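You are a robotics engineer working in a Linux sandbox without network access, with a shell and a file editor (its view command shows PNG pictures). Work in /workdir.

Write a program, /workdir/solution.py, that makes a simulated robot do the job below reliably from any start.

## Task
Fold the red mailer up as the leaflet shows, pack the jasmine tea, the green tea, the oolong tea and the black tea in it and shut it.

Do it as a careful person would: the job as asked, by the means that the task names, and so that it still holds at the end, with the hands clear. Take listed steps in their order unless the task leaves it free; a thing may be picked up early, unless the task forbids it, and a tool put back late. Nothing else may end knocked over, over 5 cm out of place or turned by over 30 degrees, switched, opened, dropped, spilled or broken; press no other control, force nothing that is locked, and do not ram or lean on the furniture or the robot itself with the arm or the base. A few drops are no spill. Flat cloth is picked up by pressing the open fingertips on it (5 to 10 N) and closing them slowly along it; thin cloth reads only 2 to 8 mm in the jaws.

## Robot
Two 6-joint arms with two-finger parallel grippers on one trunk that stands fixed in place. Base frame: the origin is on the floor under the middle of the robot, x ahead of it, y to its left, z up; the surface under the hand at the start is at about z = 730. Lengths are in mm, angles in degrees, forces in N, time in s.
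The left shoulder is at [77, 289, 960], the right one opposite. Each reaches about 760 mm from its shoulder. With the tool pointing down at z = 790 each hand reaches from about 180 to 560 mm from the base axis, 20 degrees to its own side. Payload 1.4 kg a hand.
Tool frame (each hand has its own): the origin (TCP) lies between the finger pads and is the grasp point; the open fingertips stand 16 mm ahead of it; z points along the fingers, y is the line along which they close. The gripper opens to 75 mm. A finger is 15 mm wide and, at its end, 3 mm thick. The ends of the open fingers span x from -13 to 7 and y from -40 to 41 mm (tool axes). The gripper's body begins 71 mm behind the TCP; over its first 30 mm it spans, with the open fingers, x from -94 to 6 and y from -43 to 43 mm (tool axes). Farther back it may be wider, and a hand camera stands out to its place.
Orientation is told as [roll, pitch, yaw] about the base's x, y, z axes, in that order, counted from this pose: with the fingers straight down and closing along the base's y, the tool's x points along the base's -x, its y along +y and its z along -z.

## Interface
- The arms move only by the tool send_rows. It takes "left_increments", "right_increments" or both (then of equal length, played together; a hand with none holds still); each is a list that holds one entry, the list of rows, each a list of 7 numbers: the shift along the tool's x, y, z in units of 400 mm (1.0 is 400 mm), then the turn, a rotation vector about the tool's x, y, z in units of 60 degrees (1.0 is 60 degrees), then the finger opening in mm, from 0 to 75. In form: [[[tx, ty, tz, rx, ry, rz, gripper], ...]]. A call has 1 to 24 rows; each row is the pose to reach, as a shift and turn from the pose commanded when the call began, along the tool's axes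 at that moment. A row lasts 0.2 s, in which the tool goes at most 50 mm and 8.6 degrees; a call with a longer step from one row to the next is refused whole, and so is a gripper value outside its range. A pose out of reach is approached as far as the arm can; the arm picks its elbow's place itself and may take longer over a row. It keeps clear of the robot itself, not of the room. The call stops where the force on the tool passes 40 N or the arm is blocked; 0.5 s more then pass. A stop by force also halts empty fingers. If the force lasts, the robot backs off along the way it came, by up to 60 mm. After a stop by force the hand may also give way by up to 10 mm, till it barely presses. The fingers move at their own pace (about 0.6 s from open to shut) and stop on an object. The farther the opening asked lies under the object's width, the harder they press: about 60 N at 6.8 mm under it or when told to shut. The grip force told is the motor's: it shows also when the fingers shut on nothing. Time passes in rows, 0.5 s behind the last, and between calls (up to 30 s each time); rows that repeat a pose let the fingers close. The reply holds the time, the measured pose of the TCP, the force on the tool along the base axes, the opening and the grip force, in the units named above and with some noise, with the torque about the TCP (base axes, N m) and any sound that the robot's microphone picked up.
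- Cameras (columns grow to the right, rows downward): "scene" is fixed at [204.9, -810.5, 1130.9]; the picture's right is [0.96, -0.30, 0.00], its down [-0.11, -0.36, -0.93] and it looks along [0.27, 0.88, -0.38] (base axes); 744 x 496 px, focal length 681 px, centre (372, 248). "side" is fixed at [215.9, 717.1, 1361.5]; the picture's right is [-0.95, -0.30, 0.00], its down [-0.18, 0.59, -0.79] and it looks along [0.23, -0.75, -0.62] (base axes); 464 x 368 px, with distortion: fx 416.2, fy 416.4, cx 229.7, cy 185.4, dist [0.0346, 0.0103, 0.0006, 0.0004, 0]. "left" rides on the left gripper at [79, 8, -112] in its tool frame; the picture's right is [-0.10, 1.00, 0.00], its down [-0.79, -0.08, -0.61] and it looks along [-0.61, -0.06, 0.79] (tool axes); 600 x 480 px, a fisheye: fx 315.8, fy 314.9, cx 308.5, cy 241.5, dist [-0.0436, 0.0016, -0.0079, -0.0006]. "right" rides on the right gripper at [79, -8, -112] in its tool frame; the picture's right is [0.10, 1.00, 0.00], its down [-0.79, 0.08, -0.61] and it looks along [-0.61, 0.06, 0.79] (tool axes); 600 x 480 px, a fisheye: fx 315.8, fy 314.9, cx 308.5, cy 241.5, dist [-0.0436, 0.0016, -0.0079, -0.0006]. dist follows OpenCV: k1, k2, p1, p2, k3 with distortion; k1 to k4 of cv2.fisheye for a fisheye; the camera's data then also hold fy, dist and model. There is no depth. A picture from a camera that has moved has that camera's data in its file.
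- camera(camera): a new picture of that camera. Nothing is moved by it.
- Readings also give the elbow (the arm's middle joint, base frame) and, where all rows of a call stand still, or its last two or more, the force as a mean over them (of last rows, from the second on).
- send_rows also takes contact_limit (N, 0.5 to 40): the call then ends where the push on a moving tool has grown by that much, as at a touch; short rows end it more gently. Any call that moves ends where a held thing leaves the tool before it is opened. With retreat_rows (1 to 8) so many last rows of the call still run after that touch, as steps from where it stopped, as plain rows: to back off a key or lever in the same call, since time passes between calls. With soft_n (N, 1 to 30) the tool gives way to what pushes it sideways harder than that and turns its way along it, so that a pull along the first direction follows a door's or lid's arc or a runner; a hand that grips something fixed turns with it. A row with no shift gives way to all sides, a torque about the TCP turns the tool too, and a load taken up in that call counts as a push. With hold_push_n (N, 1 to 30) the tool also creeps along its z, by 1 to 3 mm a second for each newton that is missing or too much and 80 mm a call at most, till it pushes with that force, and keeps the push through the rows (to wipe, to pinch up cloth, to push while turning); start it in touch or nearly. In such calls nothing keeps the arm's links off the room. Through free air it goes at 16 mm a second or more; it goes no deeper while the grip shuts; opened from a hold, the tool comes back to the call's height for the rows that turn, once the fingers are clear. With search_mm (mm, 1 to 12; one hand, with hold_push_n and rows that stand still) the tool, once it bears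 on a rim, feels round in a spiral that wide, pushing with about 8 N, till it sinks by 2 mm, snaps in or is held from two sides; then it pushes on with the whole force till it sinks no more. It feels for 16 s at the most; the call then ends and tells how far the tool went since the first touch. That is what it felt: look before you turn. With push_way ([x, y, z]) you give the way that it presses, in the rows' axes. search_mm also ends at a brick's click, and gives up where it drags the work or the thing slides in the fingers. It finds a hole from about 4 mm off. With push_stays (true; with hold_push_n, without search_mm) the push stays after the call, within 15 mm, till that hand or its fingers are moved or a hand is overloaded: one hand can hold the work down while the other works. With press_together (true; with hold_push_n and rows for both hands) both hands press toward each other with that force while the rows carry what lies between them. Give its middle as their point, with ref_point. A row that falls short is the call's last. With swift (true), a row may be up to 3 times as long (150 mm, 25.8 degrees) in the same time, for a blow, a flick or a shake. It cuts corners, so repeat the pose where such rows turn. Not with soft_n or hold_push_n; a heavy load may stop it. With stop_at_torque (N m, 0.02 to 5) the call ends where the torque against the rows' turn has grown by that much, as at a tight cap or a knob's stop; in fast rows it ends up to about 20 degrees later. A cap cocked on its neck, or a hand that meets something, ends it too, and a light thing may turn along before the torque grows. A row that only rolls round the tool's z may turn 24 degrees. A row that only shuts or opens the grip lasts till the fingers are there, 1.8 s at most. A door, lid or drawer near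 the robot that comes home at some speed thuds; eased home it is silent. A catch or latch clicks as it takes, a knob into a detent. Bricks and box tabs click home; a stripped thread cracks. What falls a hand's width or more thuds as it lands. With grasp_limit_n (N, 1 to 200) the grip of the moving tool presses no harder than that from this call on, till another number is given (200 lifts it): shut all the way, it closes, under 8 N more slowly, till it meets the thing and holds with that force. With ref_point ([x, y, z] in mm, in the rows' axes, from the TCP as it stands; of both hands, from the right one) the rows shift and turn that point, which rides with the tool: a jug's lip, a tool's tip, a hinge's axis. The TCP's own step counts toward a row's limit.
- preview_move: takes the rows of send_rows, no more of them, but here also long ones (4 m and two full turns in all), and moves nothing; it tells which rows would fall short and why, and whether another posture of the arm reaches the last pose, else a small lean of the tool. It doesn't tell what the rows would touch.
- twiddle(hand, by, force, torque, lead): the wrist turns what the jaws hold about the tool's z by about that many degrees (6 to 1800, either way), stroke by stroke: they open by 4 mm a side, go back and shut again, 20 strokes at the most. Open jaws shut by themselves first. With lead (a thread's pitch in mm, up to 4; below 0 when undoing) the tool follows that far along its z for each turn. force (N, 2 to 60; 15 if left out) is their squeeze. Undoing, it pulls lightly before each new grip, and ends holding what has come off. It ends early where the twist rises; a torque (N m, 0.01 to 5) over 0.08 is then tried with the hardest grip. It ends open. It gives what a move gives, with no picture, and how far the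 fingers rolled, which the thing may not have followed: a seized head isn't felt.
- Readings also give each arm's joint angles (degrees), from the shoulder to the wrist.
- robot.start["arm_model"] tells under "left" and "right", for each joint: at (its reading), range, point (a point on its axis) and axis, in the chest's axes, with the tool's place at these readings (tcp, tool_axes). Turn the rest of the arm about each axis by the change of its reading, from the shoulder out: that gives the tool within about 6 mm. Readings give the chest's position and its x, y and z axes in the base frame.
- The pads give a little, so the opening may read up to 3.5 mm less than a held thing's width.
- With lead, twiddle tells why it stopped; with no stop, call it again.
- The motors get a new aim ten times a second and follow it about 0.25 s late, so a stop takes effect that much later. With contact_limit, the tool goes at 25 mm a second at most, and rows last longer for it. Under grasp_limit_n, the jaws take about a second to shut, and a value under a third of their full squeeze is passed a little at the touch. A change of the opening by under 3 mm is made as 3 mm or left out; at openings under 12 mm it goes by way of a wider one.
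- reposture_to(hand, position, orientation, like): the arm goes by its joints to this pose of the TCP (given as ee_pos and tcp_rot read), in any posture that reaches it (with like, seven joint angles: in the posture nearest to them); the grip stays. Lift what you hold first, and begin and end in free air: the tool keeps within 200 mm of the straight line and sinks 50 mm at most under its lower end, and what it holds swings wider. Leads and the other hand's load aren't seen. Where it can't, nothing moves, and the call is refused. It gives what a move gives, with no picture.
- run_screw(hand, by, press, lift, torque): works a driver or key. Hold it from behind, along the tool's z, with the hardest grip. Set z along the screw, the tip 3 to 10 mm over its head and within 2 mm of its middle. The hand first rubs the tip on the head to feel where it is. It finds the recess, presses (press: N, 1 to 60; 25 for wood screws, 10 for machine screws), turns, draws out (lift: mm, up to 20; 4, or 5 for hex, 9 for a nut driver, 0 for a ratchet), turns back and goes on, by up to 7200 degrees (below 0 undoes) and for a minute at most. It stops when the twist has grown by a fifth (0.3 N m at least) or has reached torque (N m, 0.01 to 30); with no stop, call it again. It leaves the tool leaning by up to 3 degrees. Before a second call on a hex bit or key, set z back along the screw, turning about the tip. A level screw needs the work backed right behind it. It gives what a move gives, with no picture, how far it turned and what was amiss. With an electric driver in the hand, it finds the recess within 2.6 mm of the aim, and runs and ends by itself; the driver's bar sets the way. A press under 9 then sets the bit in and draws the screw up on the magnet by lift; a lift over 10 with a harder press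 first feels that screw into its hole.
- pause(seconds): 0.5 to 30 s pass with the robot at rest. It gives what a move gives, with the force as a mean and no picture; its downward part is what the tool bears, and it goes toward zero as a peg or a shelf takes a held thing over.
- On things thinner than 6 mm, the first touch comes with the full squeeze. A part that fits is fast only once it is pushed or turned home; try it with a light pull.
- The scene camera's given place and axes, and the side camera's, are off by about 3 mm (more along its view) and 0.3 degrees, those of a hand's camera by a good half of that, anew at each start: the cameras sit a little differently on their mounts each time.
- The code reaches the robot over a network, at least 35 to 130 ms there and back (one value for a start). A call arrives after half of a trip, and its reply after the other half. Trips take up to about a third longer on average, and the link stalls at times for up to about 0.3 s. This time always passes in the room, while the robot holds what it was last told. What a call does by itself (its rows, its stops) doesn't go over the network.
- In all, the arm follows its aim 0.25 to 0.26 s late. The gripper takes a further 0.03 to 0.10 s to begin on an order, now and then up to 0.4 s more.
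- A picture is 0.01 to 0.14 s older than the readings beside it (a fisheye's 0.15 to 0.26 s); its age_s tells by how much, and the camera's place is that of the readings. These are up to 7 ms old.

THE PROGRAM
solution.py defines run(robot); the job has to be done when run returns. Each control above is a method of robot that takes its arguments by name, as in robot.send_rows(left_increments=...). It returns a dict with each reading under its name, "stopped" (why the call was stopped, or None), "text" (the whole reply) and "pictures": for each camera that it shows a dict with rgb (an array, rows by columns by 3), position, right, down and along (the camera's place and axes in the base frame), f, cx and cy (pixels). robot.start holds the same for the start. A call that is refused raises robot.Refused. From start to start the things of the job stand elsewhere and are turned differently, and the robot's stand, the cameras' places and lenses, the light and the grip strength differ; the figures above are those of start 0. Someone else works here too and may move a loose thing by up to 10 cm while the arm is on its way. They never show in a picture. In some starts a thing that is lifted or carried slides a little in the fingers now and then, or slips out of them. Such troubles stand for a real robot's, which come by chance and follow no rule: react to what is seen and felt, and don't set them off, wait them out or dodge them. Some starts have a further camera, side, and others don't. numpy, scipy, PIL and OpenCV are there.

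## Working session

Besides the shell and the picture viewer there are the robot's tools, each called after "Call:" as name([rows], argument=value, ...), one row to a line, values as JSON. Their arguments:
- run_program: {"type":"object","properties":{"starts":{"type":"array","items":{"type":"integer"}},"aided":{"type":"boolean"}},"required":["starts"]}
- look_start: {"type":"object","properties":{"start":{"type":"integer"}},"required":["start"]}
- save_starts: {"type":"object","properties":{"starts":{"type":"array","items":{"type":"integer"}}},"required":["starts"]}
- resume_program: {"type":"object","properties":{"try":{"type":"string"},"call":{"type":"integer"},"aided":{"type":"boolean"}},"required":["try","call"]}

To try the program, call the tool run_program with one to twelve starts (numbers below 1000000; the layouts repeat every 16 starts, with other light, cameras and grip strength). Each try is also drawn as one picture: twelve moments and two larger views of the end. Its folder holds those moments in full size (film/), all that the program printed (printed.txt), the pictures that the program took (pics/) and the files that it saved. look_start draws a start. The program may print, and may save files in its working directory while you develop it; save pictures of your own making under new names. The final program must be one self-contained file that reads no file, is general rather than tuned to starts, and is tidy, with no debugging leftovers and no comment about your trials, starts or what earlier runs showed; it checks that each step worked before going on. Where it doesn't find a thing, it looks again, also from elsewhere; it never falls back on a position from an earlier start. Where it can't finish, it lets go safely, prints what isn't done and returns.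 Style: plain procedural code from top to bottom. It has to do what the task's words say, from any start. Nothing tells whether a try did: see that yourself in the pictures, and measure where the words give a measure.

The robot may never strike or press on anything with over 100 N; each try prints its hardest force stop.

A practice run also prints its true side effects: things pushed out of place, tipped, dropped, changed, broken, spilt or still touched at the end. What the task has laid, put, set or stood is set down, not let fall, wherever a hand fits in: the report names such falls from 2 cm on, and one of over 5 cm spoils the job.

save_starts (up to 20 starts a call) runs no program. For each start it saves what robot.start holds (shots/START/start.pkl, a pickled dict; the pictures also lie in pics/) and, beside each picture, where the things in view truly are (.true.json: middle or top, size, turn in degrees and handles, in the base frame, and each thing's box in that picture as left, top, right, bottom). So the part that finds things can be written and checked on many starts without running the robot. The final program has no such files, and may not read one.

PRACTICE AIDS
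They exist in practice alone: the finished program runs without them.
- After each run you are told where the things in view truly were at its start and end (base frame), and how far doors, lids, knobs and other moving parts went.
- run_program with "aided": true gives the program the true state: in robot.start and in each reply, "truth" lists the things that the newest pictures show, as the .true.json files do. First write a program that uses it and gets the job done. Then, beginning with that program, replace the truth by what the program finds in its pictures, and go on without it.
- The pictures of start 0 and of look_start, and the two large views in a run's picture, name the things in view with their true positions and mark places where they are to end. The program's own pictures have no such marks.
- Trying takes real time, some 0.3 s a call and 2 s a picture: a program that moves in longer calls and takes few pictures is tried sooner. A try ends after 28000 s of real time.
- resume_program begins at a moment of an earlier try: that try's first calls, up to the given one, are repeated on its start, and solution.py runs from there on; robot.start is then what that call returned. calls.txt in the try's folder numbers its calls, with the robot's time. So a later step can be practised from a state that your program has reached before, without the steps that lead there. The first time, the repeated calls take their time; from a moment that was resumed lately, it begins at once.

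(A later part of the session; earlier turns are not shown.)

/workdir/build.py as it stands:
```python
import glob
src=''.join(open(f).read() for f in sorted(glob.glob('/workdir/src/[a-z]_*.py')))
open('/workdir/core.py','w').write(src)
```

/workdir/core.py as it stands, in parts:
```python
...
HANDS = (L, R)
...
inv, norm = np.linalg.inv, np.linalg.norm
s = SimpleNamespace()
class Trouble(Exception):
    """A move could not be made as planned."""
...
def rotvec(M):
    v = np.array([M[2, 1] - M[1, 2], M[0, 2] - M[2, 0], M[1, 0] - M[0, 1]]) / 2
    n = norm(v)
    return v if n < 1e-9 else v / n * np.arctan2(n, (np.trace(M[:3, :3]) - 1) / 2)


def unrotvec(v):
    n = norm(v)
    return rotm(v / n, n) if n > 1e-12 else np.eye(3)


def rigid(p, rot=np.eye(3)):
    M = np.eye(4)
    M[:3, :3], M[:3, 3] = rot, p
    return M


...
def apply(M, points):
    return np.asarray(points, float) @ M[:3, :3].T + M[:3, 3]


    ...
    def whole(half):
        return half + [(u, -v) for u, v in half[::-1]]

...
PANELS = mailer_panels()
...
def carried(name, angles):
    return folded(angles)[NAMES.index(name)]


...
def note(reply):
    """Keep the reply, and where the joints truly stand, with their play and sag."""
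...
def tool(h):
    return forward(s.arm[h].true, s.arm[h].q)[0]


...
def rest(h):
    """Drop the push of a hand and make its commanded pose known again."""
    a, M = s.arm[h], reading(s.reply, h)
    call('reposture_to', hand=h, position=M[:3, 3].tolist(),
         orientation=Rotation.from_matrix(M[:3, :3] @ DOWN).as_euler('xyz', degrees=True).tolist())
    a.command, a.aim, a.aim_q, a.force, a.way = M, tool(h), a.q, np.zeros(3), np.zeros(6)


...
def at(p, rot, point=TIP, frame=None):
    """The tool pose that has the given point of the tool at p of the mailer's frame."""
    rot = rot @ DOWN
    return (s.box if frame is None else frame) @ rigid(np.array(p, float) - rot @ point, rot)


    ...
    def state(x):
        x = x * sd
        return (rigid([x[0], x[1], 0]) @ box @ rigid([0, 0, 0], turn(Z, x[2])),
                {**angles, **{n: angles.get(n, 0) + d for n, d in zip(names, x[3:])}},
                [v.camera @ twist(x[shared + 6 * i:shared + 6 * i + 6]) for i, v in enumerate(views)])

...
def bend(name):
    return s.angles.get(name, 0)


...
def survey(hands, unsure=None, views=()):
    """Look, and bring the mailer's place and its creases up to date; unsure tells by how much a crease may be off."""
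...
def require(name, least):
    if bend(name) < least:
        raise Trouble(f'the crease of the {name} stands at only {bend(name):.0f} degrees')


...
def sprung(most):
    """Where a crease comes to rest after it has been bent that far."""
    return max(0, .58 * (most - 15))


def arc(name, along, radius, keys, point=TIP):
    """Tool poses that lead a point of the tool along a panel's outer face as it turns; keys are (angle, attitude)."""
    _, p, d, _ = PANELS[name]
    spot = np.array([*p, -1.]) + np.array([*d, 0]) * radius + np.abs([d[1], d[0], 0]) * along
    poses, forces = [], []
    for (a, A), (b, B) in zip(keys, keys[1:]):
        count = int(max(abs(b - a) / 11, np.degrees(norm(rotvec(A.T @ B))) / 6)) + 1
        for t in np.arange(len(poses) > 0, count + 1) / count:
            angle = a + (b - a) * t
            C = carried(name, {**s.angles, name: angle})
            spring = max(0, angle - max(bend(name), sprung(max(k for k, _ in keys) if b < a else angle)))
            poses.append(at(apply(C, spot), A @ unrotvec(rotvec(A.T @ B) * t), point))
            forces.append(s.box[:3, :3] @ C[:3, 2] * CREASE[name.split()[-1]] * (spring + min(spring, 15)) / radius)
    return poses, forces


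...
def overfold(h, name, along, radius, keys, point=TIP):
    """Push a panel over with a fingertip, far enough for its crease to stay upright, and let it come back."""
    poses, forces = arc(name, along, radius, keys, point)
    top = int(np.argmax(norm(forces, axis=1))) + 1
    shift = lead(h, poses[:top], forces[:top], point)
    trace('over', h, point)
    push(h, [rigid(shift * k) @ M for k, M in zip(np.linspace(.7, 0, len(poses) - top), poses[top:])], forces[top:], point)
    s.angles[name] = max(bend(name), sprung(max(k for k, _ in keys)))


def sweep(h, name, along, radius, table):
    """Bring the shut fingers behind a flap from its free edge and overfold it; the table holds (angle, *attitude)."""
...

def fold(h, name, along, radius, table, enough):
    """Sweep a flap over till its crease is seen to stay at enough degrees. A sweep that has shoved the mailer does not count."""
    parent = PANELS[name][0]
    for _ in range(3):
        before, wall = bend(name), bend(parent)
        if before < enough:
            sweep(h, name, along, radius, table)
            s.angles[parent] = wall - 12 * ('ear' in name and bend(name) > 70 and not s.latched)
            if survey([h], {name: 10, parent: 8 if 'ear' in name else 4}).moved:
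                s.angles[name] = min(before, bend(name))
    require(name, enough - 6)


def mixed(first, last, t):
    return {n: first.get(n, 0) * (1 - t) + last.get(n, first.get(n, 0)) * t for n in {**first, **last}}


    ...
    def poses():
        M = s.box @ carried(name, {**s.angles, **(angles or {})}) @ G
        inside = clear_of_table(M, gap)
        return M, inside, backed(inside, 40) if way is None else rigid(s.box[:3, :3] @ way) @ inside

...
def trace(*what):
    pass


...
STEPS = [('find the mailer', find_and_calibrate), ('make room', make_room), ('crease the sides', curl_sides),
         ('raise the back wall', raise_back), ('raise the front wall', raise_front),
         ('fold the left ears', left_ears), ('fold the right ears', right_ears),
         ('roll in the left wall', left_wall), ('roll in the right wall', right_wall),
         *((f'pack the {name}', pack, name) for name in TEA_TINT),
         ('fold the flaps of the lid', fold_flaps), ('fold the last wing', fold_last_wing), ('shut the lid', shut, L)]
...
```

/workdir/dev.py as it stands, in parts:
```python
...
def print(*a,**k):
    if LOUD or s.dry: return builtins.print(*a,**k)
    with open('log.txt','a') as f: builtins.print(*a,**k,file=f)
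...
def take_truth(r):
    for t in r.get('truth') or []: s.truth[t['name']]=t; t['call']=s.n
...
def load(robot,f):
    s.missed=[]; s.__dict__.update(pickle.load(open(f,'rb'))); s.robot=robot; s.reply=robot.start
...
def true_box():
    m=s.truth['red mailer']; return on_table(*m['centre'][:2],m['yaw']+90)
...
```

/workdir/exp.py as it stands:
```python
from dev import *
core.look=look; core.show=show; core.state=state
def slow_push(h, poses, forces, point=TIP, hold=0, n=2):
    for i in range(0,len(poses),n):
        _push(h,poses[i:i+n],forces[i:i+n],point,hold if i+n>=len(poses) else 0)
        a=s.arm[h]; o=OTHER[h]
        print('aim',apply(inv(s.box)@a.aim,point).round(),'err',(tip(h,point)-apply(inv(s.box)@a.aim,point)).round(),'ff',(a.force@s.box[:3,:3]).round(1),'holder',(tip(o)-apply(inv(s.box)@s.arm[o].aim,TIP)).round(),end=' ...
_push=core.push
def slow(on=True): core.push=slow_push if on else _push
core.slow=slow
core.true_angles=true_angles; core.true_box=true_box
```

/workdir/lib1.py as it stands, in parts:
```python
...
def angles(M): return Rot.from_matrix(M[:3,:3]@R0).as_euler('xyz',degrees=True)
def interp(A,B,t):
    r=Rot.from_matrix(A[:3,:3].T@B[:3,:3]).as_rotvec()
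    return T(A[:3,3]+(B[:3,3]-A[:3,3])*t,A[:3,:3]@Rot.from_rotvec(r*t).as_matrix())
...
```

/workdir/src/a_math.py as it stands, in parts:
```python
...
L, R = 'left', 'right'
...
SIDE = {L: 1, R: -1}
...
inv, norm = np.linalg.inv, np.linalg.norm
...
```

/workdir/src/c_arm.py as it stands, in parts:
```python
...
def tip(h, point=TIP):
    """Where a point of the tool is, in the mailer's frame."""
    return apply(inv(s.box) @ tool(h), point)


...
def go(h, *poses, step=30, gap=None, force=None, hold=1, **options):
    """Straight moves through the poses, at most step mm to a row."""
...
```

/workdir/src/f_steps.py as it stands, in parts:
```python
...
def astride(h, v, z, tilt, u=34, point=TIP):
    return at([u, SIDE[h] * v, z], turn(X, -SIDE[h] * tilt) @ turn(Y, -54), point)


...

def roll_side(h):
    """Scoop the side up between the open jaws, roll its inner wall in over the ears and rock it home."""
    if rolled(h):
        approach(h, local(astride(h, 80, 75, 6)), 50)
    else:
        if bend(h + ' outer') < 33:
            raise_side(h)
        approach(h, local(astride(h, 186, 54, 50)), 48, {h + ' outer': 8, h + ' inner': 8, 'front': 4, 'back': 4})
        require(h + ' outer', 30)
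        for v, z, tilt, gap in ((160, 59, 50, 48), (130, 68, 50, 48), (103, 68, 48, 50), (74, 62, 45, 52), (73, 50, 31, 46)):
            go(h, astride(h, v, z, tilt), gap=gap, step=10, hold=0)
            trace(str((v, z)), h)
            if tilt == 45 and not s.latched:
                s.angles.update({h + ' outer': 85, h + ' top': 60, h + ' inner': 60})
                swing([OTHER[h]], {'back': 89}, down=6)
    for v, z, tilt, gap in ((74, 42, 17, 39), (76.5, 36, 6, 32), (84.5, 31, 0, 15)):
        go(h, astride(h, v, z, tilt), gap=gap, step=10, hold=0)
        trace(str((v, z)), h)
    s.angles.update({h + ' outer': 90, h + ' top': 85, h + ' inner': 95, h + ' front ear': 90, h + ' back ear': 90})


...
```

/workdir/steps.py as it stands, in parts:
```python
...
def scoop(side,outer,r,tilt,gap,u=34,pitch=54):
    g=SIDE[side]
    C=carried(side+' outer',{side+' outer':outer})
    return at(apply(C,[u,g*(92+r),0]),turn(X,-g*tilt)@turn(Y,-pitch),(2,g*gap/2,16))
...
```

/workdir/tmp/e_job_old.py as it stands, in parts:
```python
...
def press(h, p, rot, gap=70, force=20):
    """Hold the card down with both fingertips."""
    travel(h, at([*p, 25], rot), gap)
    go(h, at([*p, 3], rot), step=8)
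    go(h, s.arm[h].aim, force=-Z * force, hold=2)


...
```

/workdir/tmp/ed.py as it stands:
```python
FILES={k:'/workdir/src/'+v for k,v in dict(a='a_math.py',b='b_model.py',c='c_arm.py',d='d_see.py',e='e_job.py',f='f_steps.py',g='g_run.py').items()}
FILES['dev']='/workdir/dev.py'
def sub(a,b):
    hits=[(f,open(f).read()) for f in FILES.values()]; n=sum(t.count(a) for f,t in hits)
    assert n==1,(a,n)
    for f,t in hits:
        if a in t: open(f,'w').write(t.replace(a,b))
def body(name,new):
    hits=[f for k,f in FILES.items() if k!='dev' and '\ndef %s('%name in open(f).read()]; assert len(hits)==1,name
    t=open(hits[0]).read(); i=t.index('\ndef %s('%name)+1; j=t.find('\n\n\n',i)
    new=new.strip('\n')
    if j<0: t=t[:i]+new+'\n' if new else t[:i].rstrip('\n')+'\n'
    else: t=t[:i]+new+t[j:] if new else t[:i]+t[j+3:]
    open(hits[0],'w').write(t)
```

```bash
cd /workdir/tmp; python - <<'E'
from ed import *
body('fold','''
def fold(h, name, along, radius, table, enough):
    """Sweep a flap over till its crease is seen to stay at enough degrees. A sweep that has shoved the mailer does not count."""
    parent = PANELS[name][0]
    for _ in range(3):
        before, wall, shoved = bend(name), bend(parent), True
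        if before < enough:
            try:
                sweep(h, name, along, radius, table)
                s.angles[parent] = wall - 12 * ('ear' in name and bend(name) > 70 and not s.latched)
                shoved = survey([h], {name: 10, parent: 8 if 'ear' in name else 4}).moved
            finally:
                if shoved:
                    s.angles[name] = min(before, bend(name))
    require(name, enough - 6)
''')
sub('''    """Tool poses that lead a point of the tool along a panel's outer face as it turns; keys are (angle, attitude)."""''',
'''    """Tool poses that lead a point of the tool along a panel's outer face as it turns; keys are (angle, attitude).
    On a front ear the point climbs while the ear passes the floor's edge, so that friction lifts it over that edge."""''')
sub('''            poses.append(at(apply(C, spot), A @ unrotvec(rotvec(A.T @ B) * t), point))''',
'''            climb = np.interp(angle, [15, 55, 105, 165], [0, -6, 7, 1]) * ('front ear' in name)
            poses.append(at(apply(C, spot) + Z * climb, A @ unrotvec(rotvec(A.T @ B) * t), point))''')
E
cd ..; python build.py; ls runs/134_start65/c*.pkl; cat > solution.py <<'E'
import sys; sys.path.insert(0,'/workdir')
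from exp import *
def run(robot):
    s.keep=1
    load(robot,'/workdir/runs/134_start65/c356.pkl'); note(robot.start); take_truth(robot.start); s.n=496
    for h in HANDS: rest(h)
    s.box=true_box()@rigid([-6,0,0]); s.arm[L].holds=s.arm[L].holds[0],inv(s.box@carried('left inner',s.angles))@s.arm[L].aim
    s.stale=1; state('begin'); s.stale=0
    core.begin=lambda r:None
    core.STEPS[:]=[x for x in core.STEPS if x[1].__name__=='left_wall']
    whole(robot)
E
```

```text
runs/134_start65/c155.pkl
runs/134_start65/c2.pkl
runs/134_start65/c202.pkl
runs/134_start65/c258.pkl
runs/134_start65/c297.pkl
runs/134_start65/c356.pkl
runs/134_start65/c36.pkl
runs/134_start65/c72.pkl
```

Call:
resume_program(try="133_start65", call=496, aided=true)

```text
start 65: the program ran to its end; ended at 1003 s after 209 calls; force stops 0; side effects: none; picture: runs/135_start65/film.png
truly, at the start (base frame, mm): red mailer middle [333.0, -17.0, 731.0], turned -107.0 degrees; jasmine tea middle [250.0, 349.0, 740.0], turned -163.0 degrees; red mailer inside top [337.0, -19.0, 732.0], turned -107.0 degrees; green tea middle [354.0, -274.0, 740.0], turned 140.0 degrees; oolong tea middle [361.0, 295.0, 740.0], turned -147.0 degrees; black tea middle [464.0, -277.0, 740.0], turned -173.0 degrees; red mailer right outer wall middle [298.0, -134.0, 731.0], turned to -0.0 degrees (shut 90.0, open 0.0); red mailer left front ear middle [286.0, 116.0, 731.0], turned to -0.0 degrees (shut 90.0, open 0.0); red mailer left outer wall middle [369.0, 99.0, 731.0], turned to -0.0 degrees (shut 90.0, open 0.0); red mailer right wall top middle [289.0, -164.0, 731.0], turned to 0.0 degrees (shut 90.0, open 0.0); red mailer left wall top middle [378.0, 130.0, 731.0], turned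 to 0.0 degrees (shut 90.0, open 0.0); red mailer right back ear middle [381.0, -151.0, 731.0], turned to 0.0 degrees (shut 90.0, open 0.0); red mailer left inner wall middle [387.0, 160.0, 731.0], turned to 0.0 degrees (shut 90.0, open 0.0); red mailer right inner wall middle [280.0, -195.0, 731.0], turned to 0.0 degrees (shut 90.0, open 0.0); red mailer right front ear middle [220.0, -102.0, 731.0], turned to -0.0 degrees (shut 90.0, open 0.0); red mailer front wall middle [252.0, 7.0, 731.0], turned to 0.0 degrees (shut 90.0, open 0.0)
truly, at the end (base frame, mm): red mailer middle [420.0, 23.0, 731.0], turned -100.0 degrees; jasmine tea middle [250.0, 349.0, 740.0], turned -163.0 degrees; red mailer inside top [424.0, 23.0, 732.0], turned -100.0 degrees; green tea middle [354.0, -286.0, 740.0], turned 90.0 degrees; oolong tea middle [368.0, 342.0, 740.0], turned -82.0 degrees; black tea middle [464.0, -277.0, 740.0], turned -173.0 degrees; red mailer left inner wall middle [444.0, 163.0, 783.0], turned to 80.0 degrees (shut 90.0, open 0.0); red mailer right inner wall middle [392.0, -144.0, 757.0], turned to 61.3 degrees (shut 90.0, open 0.0); red mailer left front ear middle [391.0, 135.0, 764.0], turned to 50.4 degrees (shut 90.0, open 0.0); red mailer right lid wing middle [507.0, -97.0, 835.0], turned to -1.3 degrees (shut 90.0, open 0.0); red mailer left wall top middle [445.0, 170.0, 754.0], turned to 9.0 degrees (shut 90.0, open 0.0); red mailer right front ear middle [364.0, -59.0, 765.0], turned to 87.8 degrees (shut 90.0, open 0.0); red mailer right wall top middle [395.0, -128.0, 732.0], turned to 0.8 degrees (shut 90.0, open 0.0); red mailer left lid wing middle [543.0, 108.0, 834.0], turned to -4.4 degrees (shut 90.0, open 0.0); red mailer right back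 ear middle [450.0, -85.0, 765.0], turned to 60.4 degrees (shut 90.0, open 0.0); red mailer left outer wall middle [440.0, 141.0, 742.0], turned to 21.7 degrees (shut 90.0, open 0.0)
truly, parts that move: red mailer right outer wall turns from 90 (shut) to 0 (open) degrees: -0 at the start, -2.7 to 2.9 on the way, 0.5 at the end; red mailer left front ear turns from 90 (shut) to 0 (open) degrees: -0 at the start, -52.8 to 88.9 on the way, 50.4 at the end; red mailer left outer wall turns from 90 (shut) to 0 (open) degrees: -0 at the start, -2.1 to 75.9 on the way, 21.7 at the end; red mailer right wall top turns from 90 (shut) to 0 (open) degrees: 0 at the start, -1 to 9.5 on the way, 0.8 at the end; red mailer left wall top turns from 90 (shut) to 0 (open) degrees: 0 at the start, -1 to 22.7 on the way, 9 at the end; red mailer right back ear turns from 90 (shut) to 0 (open) degrees: 0 at the start, -1.3 to 114.9 on the way, 60.4 at the end; red mailer left inner wall turns from 90 (shut) to 0 (open) degrees: 0 at the start, 0 to 156 on the way, 80 at the end; red mailer right inner wall turns from 90 (shut) to 0 (open) degrees: 0 at the start, 0 to 121.7 on the way, 61.3 at the end
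Trying again because the left wall is not between the jaws.
566 TROUBLE the left wall is not between the jaws [('left_wall', 1797), ('latch', 1745), ('flatten', 1726)]
Trying again because the hands would meet.
608 TROUBLE the hands would meet [('left_wall', 1796), ('roll_side', 1692), ('raise_side', 1681), ('swing', 1222), ('play', 496)]
Trying again because the hands would meet.
650 TROUBLE the hands would meet [('left_wall', 1796), ('roll_side', 1692), ('raise_side', 1681), ('swing', 1222), ('play', 496)]
Stopped because the hands would meet. Not done: roll in the left wall.
```

```bash
cd /workdir; cut -c1-260 runs/135_start65/log.txt
```

```text
begin T 428 27 -15  lfe=50 rbe=60 li=55 ri~58 rfe=88 front=91 back~57 lbe=88
## left_wall call 498 t 720.4 real 1126
swung l [-13.8 170.   25.8] g 1.8 35.7 F [5.5, 0.7, 0.4]  T 415 34 -12  lfe=50 li=54 rfe=88 front=90 back=60 lbe=88
  sv 504 off [-8.  0.] -0.6 moved 2 0 q 0.91 1s front 91/90 back 58/60 lfe 90/50 lbe 102/88 rbe 57/60?
  sv 508 off [-9.  2.] 0.3 moved 2 0 q 0.74 0s lfe 90/50
took r [  47.6 -109.5   44.2] g 1.7 35.7 F [-3.1, -2.4, 1.2]  T 416 34 -12  lfe=50 rbe=58 li=55 ri=61 rfe=88 rw=-1
swung r [  33.3 -110.2   38.5] g 1.7 35.5 F [2.1, 1.0, 3.8]  T 416 35 -11 1 lfe=50 lo=-2 rbe=57 li=56 ri=61 rfe=88 rw=-1
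swung l [-19.  155.9  56. ] g 1.8 35.8 F [5.3, 1.1, -3.2]  T 413 34 -10 2 ro=2 lfe=51 lo=15 rbe=59 li=56 ri=61 rfe=88 rw=-1
swung l [-21.6 135.5  78.3] g 1.8 35.7 F [1.1, 2.6, -4.2]  T 411 33 -9 3 ro=2 lfe=58 lo=35 rbe=60 li=50 ri=61 rfe=88 rw=-1
swung l [-17.9  91.7  92.5] g 1.8 36.2 F [-4.2, 6.8, 0.6]  T 414 33 -10 1 lfe=83 lo=76 rbe=59 li=32 ri=61 rfe=88 rw=-1
swung l [-14.8 131.2  76.4] g 1.8 35.9 F [4.8, -2.4, 0.0]  T 415 33 -11 1 lfe=67 lo=44 rbe=58 li=50 ri=61 rfe=88 rw=-1
  sv 523 off [-7. -4.] -1.0 moved 7 0 q 0.89 1s front 91/90? back 77/60? lbe 102/88 lo 32/34 li 53/53
(160, 59) l [ 34.4 161.9  57.1] g 47.7 0.1 F [3.3, 1.3, -4.6]  T 416 33 -11  lo=34 lt=1 rbe=58 li=66 ri=61 rfe=88 rw=-1 lbe=88
(130, 68) l [ 35.1 131.9  67.9] g 47.7 0.0 F [4.6, 0.8, -5.0]  T 416 33 -11  lo=35 lt=4 rbe=57 li=90 ri=61 rfe=88 lbe=88
(103, 68) l [ 43.8 109.7  77.9] g 50.7 0.0 F [3.7, 1.6, -3.5]  T 416 33 -11  lo=34 lt=6 rbe=57 li=106 ri=61 rfe=88 lbe=88
(74, 62) l [53.8 85.2 84.2] g 50.5 0.1 F [-0.6, 4.3, 2.8]  T 415 33 -11  lo=49 lt=6 rbe=58 li=106 ri=61 rfe=88 lbe=88
swung r [  23.  -108.2   31.7] g 1.7 35.5 F [-1.2, -1.5, 11.4]  T 413 30 -12  lo=47 lt=6 rbe=56 li=106 ri=61 rfe=88 lbe=88
(73, 50) l [55.3 79.6 78.6] g 47.7 0.1 F [-2.9, 4.3, 1.0]  T 414 30 -12  lo=47 lt=6 rbe=56 li=106 ri=61 rfe=88 lbe=88 lw=1
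(74, 42) l [59.2 80.9 71.2] g 38.8 0.7 F [0.2, 4.3, -0.6]  T 416 29 -13  lo=46 lt=6 rbe=55 li=106 ri=61 rfe=88 lbe=88 lw=3
(76.5, 36) l [58.7 83.8 65.6] g 32.1 1.4 F [-4.2, 4.9, 7.1]  T 416 29 -13  lo=45 lt=6 rbe=56 li=106 ri=61 rfe=88 lbe=88 lw=7
(84.5, 31) l [60.4 91.6 64.2] g 14.7 0.6 F [-4.6, 7.0, 8.1]  T 417 29 -13  lo=40 lt=6 rbe=56 li=107 ri=61 rfe=88 lbe=88 lw=-12
  off 534 left [ 0.9  5.5  1.3 13.2 -5.9  2. ] [-6.0, 6.2, 20.6] []
  off 536 left [ 1.2  4.4  2.9 14.1 -5.6  2.4] [3.4, 1.8, 13.3] []
  off 537 left [ 0.1 -0.8  4.8 17.6 -7.3  2.4] [-3.1, 3.9, 30.3] ['hold_push_n', 'push_way']
bore l [-37.7  93.4  39.2] g 23.7 0.0 F [-3.1, 3.9, 30.3]  T 412 23 -9  lfe=80 lt=22 rbe=61 li=155 ri=61 rfe=88 lbe=138
flat l [-47.4  88.1  60. ] g 7.1 0.1 F [0.8, 0.7, -0.4]  T 412 23 -9  lfe=80 lo=1 lt=17 rbe=61 li=155 ri=61 rfe=88 lbe=102
flat l [-47.2  88.   60. ] g 6.4 0.2 F [-0.7, 1.7, -0.2]  T 412 23 -9  lfe=80 lo=2 lt=18 rbe=61 li=155 ri=61 rfe=88 lbe=101
flat l [-47.1  88.   60. ] g 6.7 0.1 F [-1.1, 0.8, -0.9]  T 412 23 -9  lfe=80 lo=2 lt=18 rbe=61 li=155 ri=61 rfe=88 lbe=101
flat l [-47.   88.   60.2] g 7.4 0.1 F [-1.0, 0.9, 0.8]  T 412 23 -9  lfe=80 lo=3 lt=17 rbe=61 li=155 ri=61 rfe=88 lbe=102
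flat l [-46.9  88.   60.2] g 6.7 0.1 F [-1.5, 0.3, 2.1]  T 412 23 -9  lfe=80 lo=3 lt=17 rbe=61 li=155 ri=61 rfe=88 lbe=102
flat l [-46.7  87.9  60.2] g 7.3 0.1 F [-0.3, 1.1, 1.8]  T 412 23 -9  lfe=80 lo=3 lt=17 rbe=61 li=155 ri=61 rfe=88 lbe=102
flat l [-46.5  87.9  60.3] g 6.4 0.0 F [-1.0, 1.3, 1.8]  T 412 23 -9  lfe=80 lo=3 lt=17 rbe=61 li=155 ri=61 rfe=88 lbe=102
flat l [-46.4  87.9  60.2] g 7.0 0.0 F [-0.6, 0.6, 1.3]  T 412 23 -9  lfe=80 lo=3 lt=17 rbe=61 li=155 ri=61 rfe=88 lbe=102
flat l [-46.3  87.8  60.3] g 7.8 0.1 F [-0.9, 0.8, 1.3]  T 412 23 -9  lfe=80 lo=3 lt=17 rbe=61 li=155 ri=61 rfe=88 lbe=103
TROUBLE the left wall is not between the jaws [('left_wall', 1797), ('latch', 1745), ('flatten', 1726)] T 412 23 -9  lfe=80 lo=3 lt=17 rbe=61 li=155 ri=61 rfe=88 lbe=103
  sv 586 off [-8. -2.] -0.3 moved 10 4 q 0.92 4s front 83/82 back 66/66 lid -3/-3 tuck -0/0 lfe 2/51 lbe 89/88? lo 11/13 li 60/93 lw -3/-4 rfe 87/88 rbe 60/60 ro 1/0 ri 62/61 rw -2/-1
  sv 590 off [-8. -2.] -0.4 moved 1 0 q 0.88 1s 
took r [  42.4 -107.5   43.5] g 1.8 35.8 F [-1.2, -1.1, 0.6]  T 414 22 -9  rbe=59 ri=61 rfe=88 front=82 back=66 rw=-1 lid=-3
swung r [  35.5 -117.4   37.6] g 1.8 36.0 F [2.5, -2.0, 5.7]  T 414 21 -9  rbe=65 ri=61 rfe=88 front=82 back=77 rw=-1 lid=-3
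  sv 599 off [-8. -0.] -0.3 moved 16 3 q 0.92 1s lfe 2/51 li 60/93
  sv 603 off [-8. -0.] -0.3 moved 0 0 q 0.90 1s lfe 2/51 li 60/93
took l [-11. 141.  43.] g 1.8 36.2 F [1.7, -3.0, -0.1]  T 414 22 -9  lfe=48 lo=12 lt=10 rbe=65 li=95 ri=61 rfe=88 lbe=88
swung l [-12.3 132.3  58.5] g 1.8 35.8 F [-4.2, 4.6, 1.0]  T 414 21 -8  lfe=53 lo=28 lt=9 rbe=65 li=83 ri=61 rfe=88 lbe=88
TROUBLE the hands would meet [('left_wall', 1796), ('roll_side', 1692), ('raise_side', 1681), ('swing', 1222), ('play', 496)] T 414 21 -8  lfe=53 lo=28 lt=9 rbe=65 li=83 ri=61 rfe=88 lbe=88
  sv 628 off [-8. -2.] 0.0 moved 1 0 q 0.91 3s front 72/71 back 67/66 lid -3/-3 tuck -1/0 lfe 50/50 lbe 88/88? lo 17/20 li 50/83 lw -4/-4 rfe 88/88 rbe 60/60 ro 1/0 ri 62/61 rw -2/-1
  sv 632 off [-9. -2.] 0.0 moved 1 0 q 0.90 1s 
took r [  41.8 -107.2   43.1] g 1.7 36.1 F [-0.8, -0.1, 0.4]  T 415 21 -9  rbe=60 ri=61 rfe=88 front=71 back=66 rw=-1 lid=-3
swung r [  34.9 -116.7   37.1] g 1.7 36.5 F [1.9, -0.8, 3.7]  T 415 22 -9  rbe=65 ri=61 rfe=88 front=71 back=77 rw=-1 lid=-3
  sv 641 off [-9. -0.] -0.4 moved 15 3 q 0.94 1s li 50/83
  sv 645 off [-9. -0.] -0.3 moved 0 0 q 0.90 1s li 50/83
took l [-12.4 141.7  50.3] g 1.8 35.7 F [3.5, -3.6, 0.0]  T 415 23 -9  lfe=50 lo=19 lt=9 rbe=65 li=84 ri=61 rfe=88 lbe=88
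swung l [-12.5 132.4  59.2] g 1.8 35.8 F [-4.6, 4.7, 0.9]  T 414 23 -9  lfe=53 lo=30 lt=8 rbe=65 li=82 ri=61 rfe=88 lbe=88
TROUBLE the hands would meet [('left_wall', 1796), ('roll_side', 1692), ('raise_side', 1681), ('swing', 1222), ('play', 496)] T 414 23 -9  lfe=53 lo=30 lt=8 rbe=65 li=82 ri=61 rfe=88 lbe=88
  sv 670 off [-8. -2.] -0.2 moved 1 0 q 0.92 4s front 72/71 back 66/66 lid -3/-3 tuck -2/0 lfe 50/50 lbe 88/88? lo 17/20 li 48/82 lw -5/-4 rfe 88/88 rbe 60/60 ro 1/0 ri 62/61 rw -2/-1
  sv 674 off [-9. -2.] -0.3 moved 2 0 q 0.90 1s 
took r [  43.  -107.1   43.3] g 1.7 36.3 F [-0.9, -1.0, 0.7]  T 419 23 -10  rbe=59 ri=61 rfe=88 front=72 back=66 rw=-1 lid=-3
swung r [  38.4 -116.5   37.2] g 1.7 36.6 F [3.0, 0.5, 4.1]  T 420 22 -10  rbe=64 ri=61 rfe=88 front=72 back=78 rw=-1 lid=-3
  sv 683 off [-8. -0.] -0.3 moved 15 2 q 0.94 1s li 48/82
  sv 687 off [-9. -1.] -0.3 moved 1 0 q 0.92 1s li 48/82
took l [-12.4 143.   49.6] g 1.8 34.8 F [0.5, -0.8, -0.1]  T 420 23 -10  lfe=50 lo=19 lt=8 rbe=64 li=83 ri=61 rfe=88 lbe=88
swung l [-13.5 132.3  59.4] g 1.8 35.3 F [-5.4, 5.7, 0.7]  T 420 23 -10  lfe=54 lo=32 lt=8 rbe=64 li=80 ri=61 rfe=88 lbe=88
swung l [-13.  105.8  76.7] g 1.8 35.2 F [-4.1, 8.3, 1.0]  T 420 23 -10 1 lfe=73 lo=58 lt=8 rbe=64 li=68 ri=61 rfe=88 lbe=88
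  ! 699 the left forearm leant on something, up to 7 N
END T 420 23 -10  lfe=50 lo=22 lt=9 rbe=60 li=80 ri=61 rfe=88 rw=-1 lw=-4
real 1644 clock 1003.1 calls 705
```

```bash
cd /workdir; python - <<'E'
import re,glob,collections,numpy as np
D=collections.defaultdict(list)
for f in sorted(glob.glob('runs/1[23][0-9]_start*/log.txt')):
    if f.startswith('runs/135'): continue
    for m in re.finditer(r'^\(([\d.]+), (\d+)\) ([lr]) \[\s*(\S+)\s+(\S+)\s+(\S+?)\s*\]',open(f).read(),re.M):
        v,z=float(m[1]),float(m[2]); p=np.array([float(m[i]) for i in (4,5,6)]); p[1]=abs(p[1])
        D[m[3],v,z].append((np.linalg.norm(p-[34,v,z]),p[2]-z,f[5:16]))
for k,v in D.items():
    a=np.array([x[:2] for x in v]); print(k,len(v),'lag med %.0f'%np.median(a[:,0]),'top',[(round(x[0]),round(x[1]),x[2]) for x in sorted(v)[-3:]])
print('over: final fingertip of ear/wing/tuck sweeps')
O=collections.defaultdict(list)
for f in sorted(glob.glob('runs/13[124]_start*/log.txt')):
    step=None;n=0
    for l in open(f):
        if l.startswith('##'): step=l.split()[1];n=0
        m=re.match(r'over ([lr]) \[\s*(\S+)\s+(\S+)\s+(\S+?)\s*\]',l)
        if m: O[step,n].append([float(m[i]) for i in (2,3,4)]); n+=1
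for k,v in O.items():
    v=np.array(v); d=np.linalg.norm(v-np.median(v,0),axis=1); print(k,len(v),np.median(v,0).round(),np.sort(d)[-3:].round())
E
```

```text
('l', 160.0, 59.0) 22 lag med 3 top [(4, -4, '121_start51'), (4, -3, '132_start53'), (5, -5, '134_start66')]
('l', 130.0, 68.0) 22 lag med 2 top [(3, -3, '134_start66'), (3, -1, '121_start46'), (4, 0, '134_start65')]
('l', 103.0, 68.0) 22 lag med 3 top [(8, 4, '121_start40'), (9, 4, '132_start54'), (11, 6, '121_start43')]
('l', 74.0, 62.0) 22 lag med 6 top [(8, 2, '121_start49'), (8, 3, '121_start43'), (10, 6, '132_start54')]
('l', 73.0, 50.0) 22 lag med 6 top [(8, 4, '121_start48'), (9, 6, '121_start40'), (9, 5, '121_start46')]
('l', 74.0, 42.0) 22 lag med 6 top [(8, 6, '121_start48'), (9, 7, '121_start40'), (11, 8, '121_start46')]
('l', 76.5, 36.0) 22 lag med 6 top [(9, 7, '132_start56'), (10, 7, '121_start46'), (11, 8, '121_start40')]
('l', 84.5, 31.0) 22 lag med 9 top [(11, 8, '132_start56'), (11, 8, '121_start40'), (12, 9, '121_start46')]
('r', 160.0, 59.0) 20 lag med 4 top [(6, -6, '132_start63'), (6, -6, '132_start60'), (6, -6, '121_start47')]
('r', 130.0, 68.0) 20 lag med 2 top [(4, -4, '121_start47'), (4, -2, '121_start41'), (5, 0, '121_start49')]
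('r', 103.0, 68.0) 20 lag med 2 top [(3, -2, '132_start57'), (4, -4, '132_start63'), (15, 7, '121_start49')]
('r', 74.0, 62.0) 20 lag med 6 top [(7, 1, '132_start59'), (7, 0, '121_start46'), (8, 5, '121_start49')]
('r', 73.0, 50.0) 20 lag med 6 top [(7, 4, '121_start40'), (8, 6, '132_start58'), (9, 6, '121_start46')]
('r', 74.0, 42.0) 20 lag med 6 top [(7, 5, '132_start62'), (8, 6, '132_start58'), (9, 6, '121_start46')]
('r', 76.5, 36.0) 20 lag med 6 top [(8, 6, '132_start61'), (8, 6, '132_start58'), (8, 6, '121_start46')]
('r', 84.5, 31.0) 20 lag med 8 top [(10, 8, '132_start58'), (10, 8, '132_start61'), (10, 8, '121_start46')]
over: final fingertip of ear/wing/tuck sweeps
('raise_front', 0) 14 [-21.  43.  25.] [2. 3. 3.]
('left_ears', 0) 14 [-47.  53.  26.] [ 3.  3. 21.]
('left_ears', 1) 14 [63. 56. 33.] [  2.   3. 111.]
('right_ears', 0) 14 [ 50. -76.  48.] [3. 4. 5.]
('right_ears', 1) 14 [-52. -54.  28.] [ 2.  3. 18.]
('right_ears', 2) 14 [-56. -40.  46.] [3. 3. 3.]
('right_wall', 0) 12 [ 49. -55.  43.] [2. 3. 4.]
('fold_flaps', 0) 12 [ 50.  46. 103.] [2. 3. 5.]
('fold_flaps', 1) 12 [ 36. -44. 133.] [ 8.  9. 10.]
('fold_last_wing', 0) 12 [ 53. -46. 106.] [2. 4. 4.]
('left_ears', 2) 1 [62. 56. 33.] [0.]
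```

```bash
cd /workdir; python - <<'E'
import re,glob,numpy as np
for f in sorted(glob.glob('runs/13[12]_start*/log.txt')):
    step=None;n=0; L=open(f).read().split('\n')
    for i,l in enumerate(L):
        if l.startswith('##'): step=l.split()[1];n=0
        m=re.match(r'over ([lr]) \[\s*(\S+)\s+(\S+)\s+(\S+?)\s*\]',l)
        if m:
            p=np.array([float(m[i]) for i in (2,3,4)]); ref={('left_ears',0):[-47,53,26],('right_ears',1):[-52,-54,28]}.get((step,n))
            if ref and np.linalg.norm(p-ref)>9: print(f); print('\n'.join(x[:200] for x in L[i-1:i+7]))
            n+=1
E
cd tmp; python - <<'E'
from ed import *
sub('''def roll_side(h):''','''def scoop(h, v, z, tilt, gap):
    go(h, astride(h, v, z, tilt), gap=gap, step=10, hold=0)
    trace(str((v, z)), h)
    if norm(tip(h) - [34, SIDE[h] * v, z]) > 22:
        raise Trouble(f'the {h} wall does not roll in')


def roll_side(h):''')
sub('''            go(h, astride(h, v, z, tilt), gap=gap, step=10, hold=0)
            trace(str((v, z)), h)
            if tilt == 45''','''            scoop(h, v, z, tilt, gap)
            if tilt == 45''')
sub('''        go(h, astride(h, v, z, tilt), gap=gap, step=10, hold=0)
        trace(str((v, z)), h)
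    s.angles''','''        scoop(h, v, z, tilt, gap)
    s.angles''')
E
grep -n "astride\|scoop" ../src/f_steps.py
```

```text
runs/132_start55/log.txt
  sv 341 off [-1.  7.] -0.1 moved 5 1 q 0.91 1s back 55/56? rbe 60/64
over r [-50.4 -38.4  36.9] g 0.0 45.6 F [2.6, 4.4, 4.7]  T 423 24 -15  li=56 lfe=89 lbe=85 back=56 front=61 rbe=64 rfe=154
  sv 359 off [-1.  1.] 0.3 moved 6 0 q 0.86 1s front 71/73? rfe 83/82
over r [-54.  -38.5  46. ] g 0.0 45.7 F [1.4, 8.0, -0.8]  T 424 24 -15  li=56 lfe=89 lbe=85 front=92 rbe=64 rfe=82
## left_wall call 366 t 549.9 real 871
swung l [-11.2 171.3  26.1] g 1.8 36.2 F [6.6, -0.4, 0.0]  T 413 33 -12  li=57 lw=-2 lfe=89 lbe=85 back=56 front=91 rfe=82
  sv 372 off [-2.  3.] 0.6 moved 4 1 q 0.90 1s front 90/91 back 56/56 rbe 60/64?
  sv 376 off [-2.  6.] 0.5 moved 3 0 q 0.77 1s 
runs/132_start58/log.txt
  sv 271 off [11.  3.] 0.7 moved 9 1 q 0.89 1s back 64/64
over l [-43.6  73.3  25.7] g 0.0 37.7 F [2.2, 15.5, 12.3]  T 412 -34 22  lfe=89 lo=1 li=56 rfe=-34 lbe=-1 ri=60 rt=-1 rbe=-1
  sv 288 off [12.  3.] 0.1 moved 20 1 q 0.89 1s front 88/90? lfe 81/51
over l [-48.   53.9  27. ] g 0.0 37.7 F [-5.9, 2.0, 1.8]  T 417 -29 20  lfe=165 front=80 li=56 rfe=-34 ri=60 rbe=-1
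  sv 305 off [11.  4.] -0.2 moved 2 0 q 0.87 0s front 80/80? lfe 89/89
over l [62.1 55.5 33. ] g 0.0 37.4 F [0.8, 1.3, -4.9]  T 418 -28 19  lfe=89 rfe=-33 lbe=157 back=52 ri=60 rbe=-1
  sv 321 off [10.  2.] 1.0 moved 2 0 q 0.87 0s back 51/52? lbe 93/84
## right_ears call 321 t 479.5 real 747
428:def astride(h, v, z, tilt, u=34, point=TIP):
442:def scoop(h, v, z, tilt, gap):
443:    go(h, astride(h, v, z, tilt), gap=gap, step=10, hold=0)
452:        approach(h, local(astride(h, 80, 75, 6)), 50)
456:        approach(h, local(astride(h, 186, 54, 50)), 48, {h + ' outer': 8, h + ' inner': 8, 'front': 4, 'back': 4})
459:            scoop(h, v, z, tilt, gap)
464:        scoop(h, v, z, tilt, gap)
496:        return astride(h, 86, z, -roll, -42, THROAT)
512:    go(h, astride(h, 89, 72, 0, -42, THROAT), gap=[30], hold=0)
```

```bash
cd /workdir/tmp; python - <<'E'
from ed import *
sub('''    trace('over', h, point)
''','''    trace('over', h, point)
    arrived = norm(apply(tool(h), point) - apply(poses[top - 1], point)) < 15
''')
sub('''    s.angles[name] = max(bend(name), sprung(max(k for k, _ in keys)))''','''    if arrived:
        s.angles[name] = max(bend(name), sprung(max(k for k, _ in keys)))''')
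sub('[0, -6, 7, 1]','[0, -6, 5, 0]')
sub('''def scoop(h, v, z, tilt, gap):
''','''def scoop(h, v, z, tilt, gap):
    """One stretch of the rolling move; a hand that is forced off its way must not go on to press."""
''')
E
cd ..; python build.py; python - <<'E'
import core,inspect
print(inspect.getsource(core.overfold),inspect.getsource(core.roll_side))
E
cat > solution.py <<'E'
import sys; sys.path.insert(0,'/workdir')
from exp import *
def run(robot):
    s.keep=0
    names=[x[1].__name__ for x in core.STEPS]
    core.STEPS[:]=core.STEPS[:names.index('right_ears')+1]
    whole(robot)
E
```

```text
def overfold(h, name, along, radius, keys, point=TIP):
    """Push a panel over with a fingertip, far enough for its crease to stay upright, and let it come back."""
    poses, forces = arc(name, along, radius, keys, point)
    top = int(np.argmax(norm(forces, axis=1))) + 1
    shift = lead(h, poses[:top], forces[:top], point)
    trace('over', h, point)
    arrived = norm(apply(tool(h), point) - apply(poses[top - 1], point)) < 15
    push(h, [rigid(shift * k) @ M for k, M in zip(np.linspace(.7, 0, len(poses) - top), poses[top:])], forces[top:], point)
    if arrived:
        s.angles[name] = max(bend(name), sprung(max(k for k, _ in keys)))
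 def roll_side(h):
    """Scoop the side up between the open jaws, roll its inner wall in over the ears and rock it home."""
    if rolled(h):
        approach(h, local(astride(h, 80, 75, 6)), 50)
    else:
        if bend(h + ' outer') < 33:
            raise_side(h)
        approach(h, local(astride(h, 186, 54, 50)), 48, {h + ' outer': 8, h + ' inner': 8, 'front': 4, 'back': 4})
        require(h + ' outer', 30)
        for v, z, tilt, gap in ((160, 59, 50, 48), (130, 68, 50, 48), (103, 68, 48, 50), (74, 62, 45, 52), (73, 50, 31, 46)):
            scoop(h, v, z, tilt, gap)
            if tilt == 45 and not s.latched:
                s.angles.update({h + ' outer': 85, h + ' top': 60, h + ' inner': 60})
                swing([OTHER[h]], {'back': 89}, down=6)
    for v, z, tilt, gap in ((74, 42, 17, 39), (76.5, 36, 6, 32), (84.5, 31, 0, 15)):
        scoop(h, v, z, tilt, gap)
    s.angles.update({h + ' outer': 90, h + ' top': 85, h + ' inner': 95, h + ' front ear': 90, h + ' back ear': 90})
```

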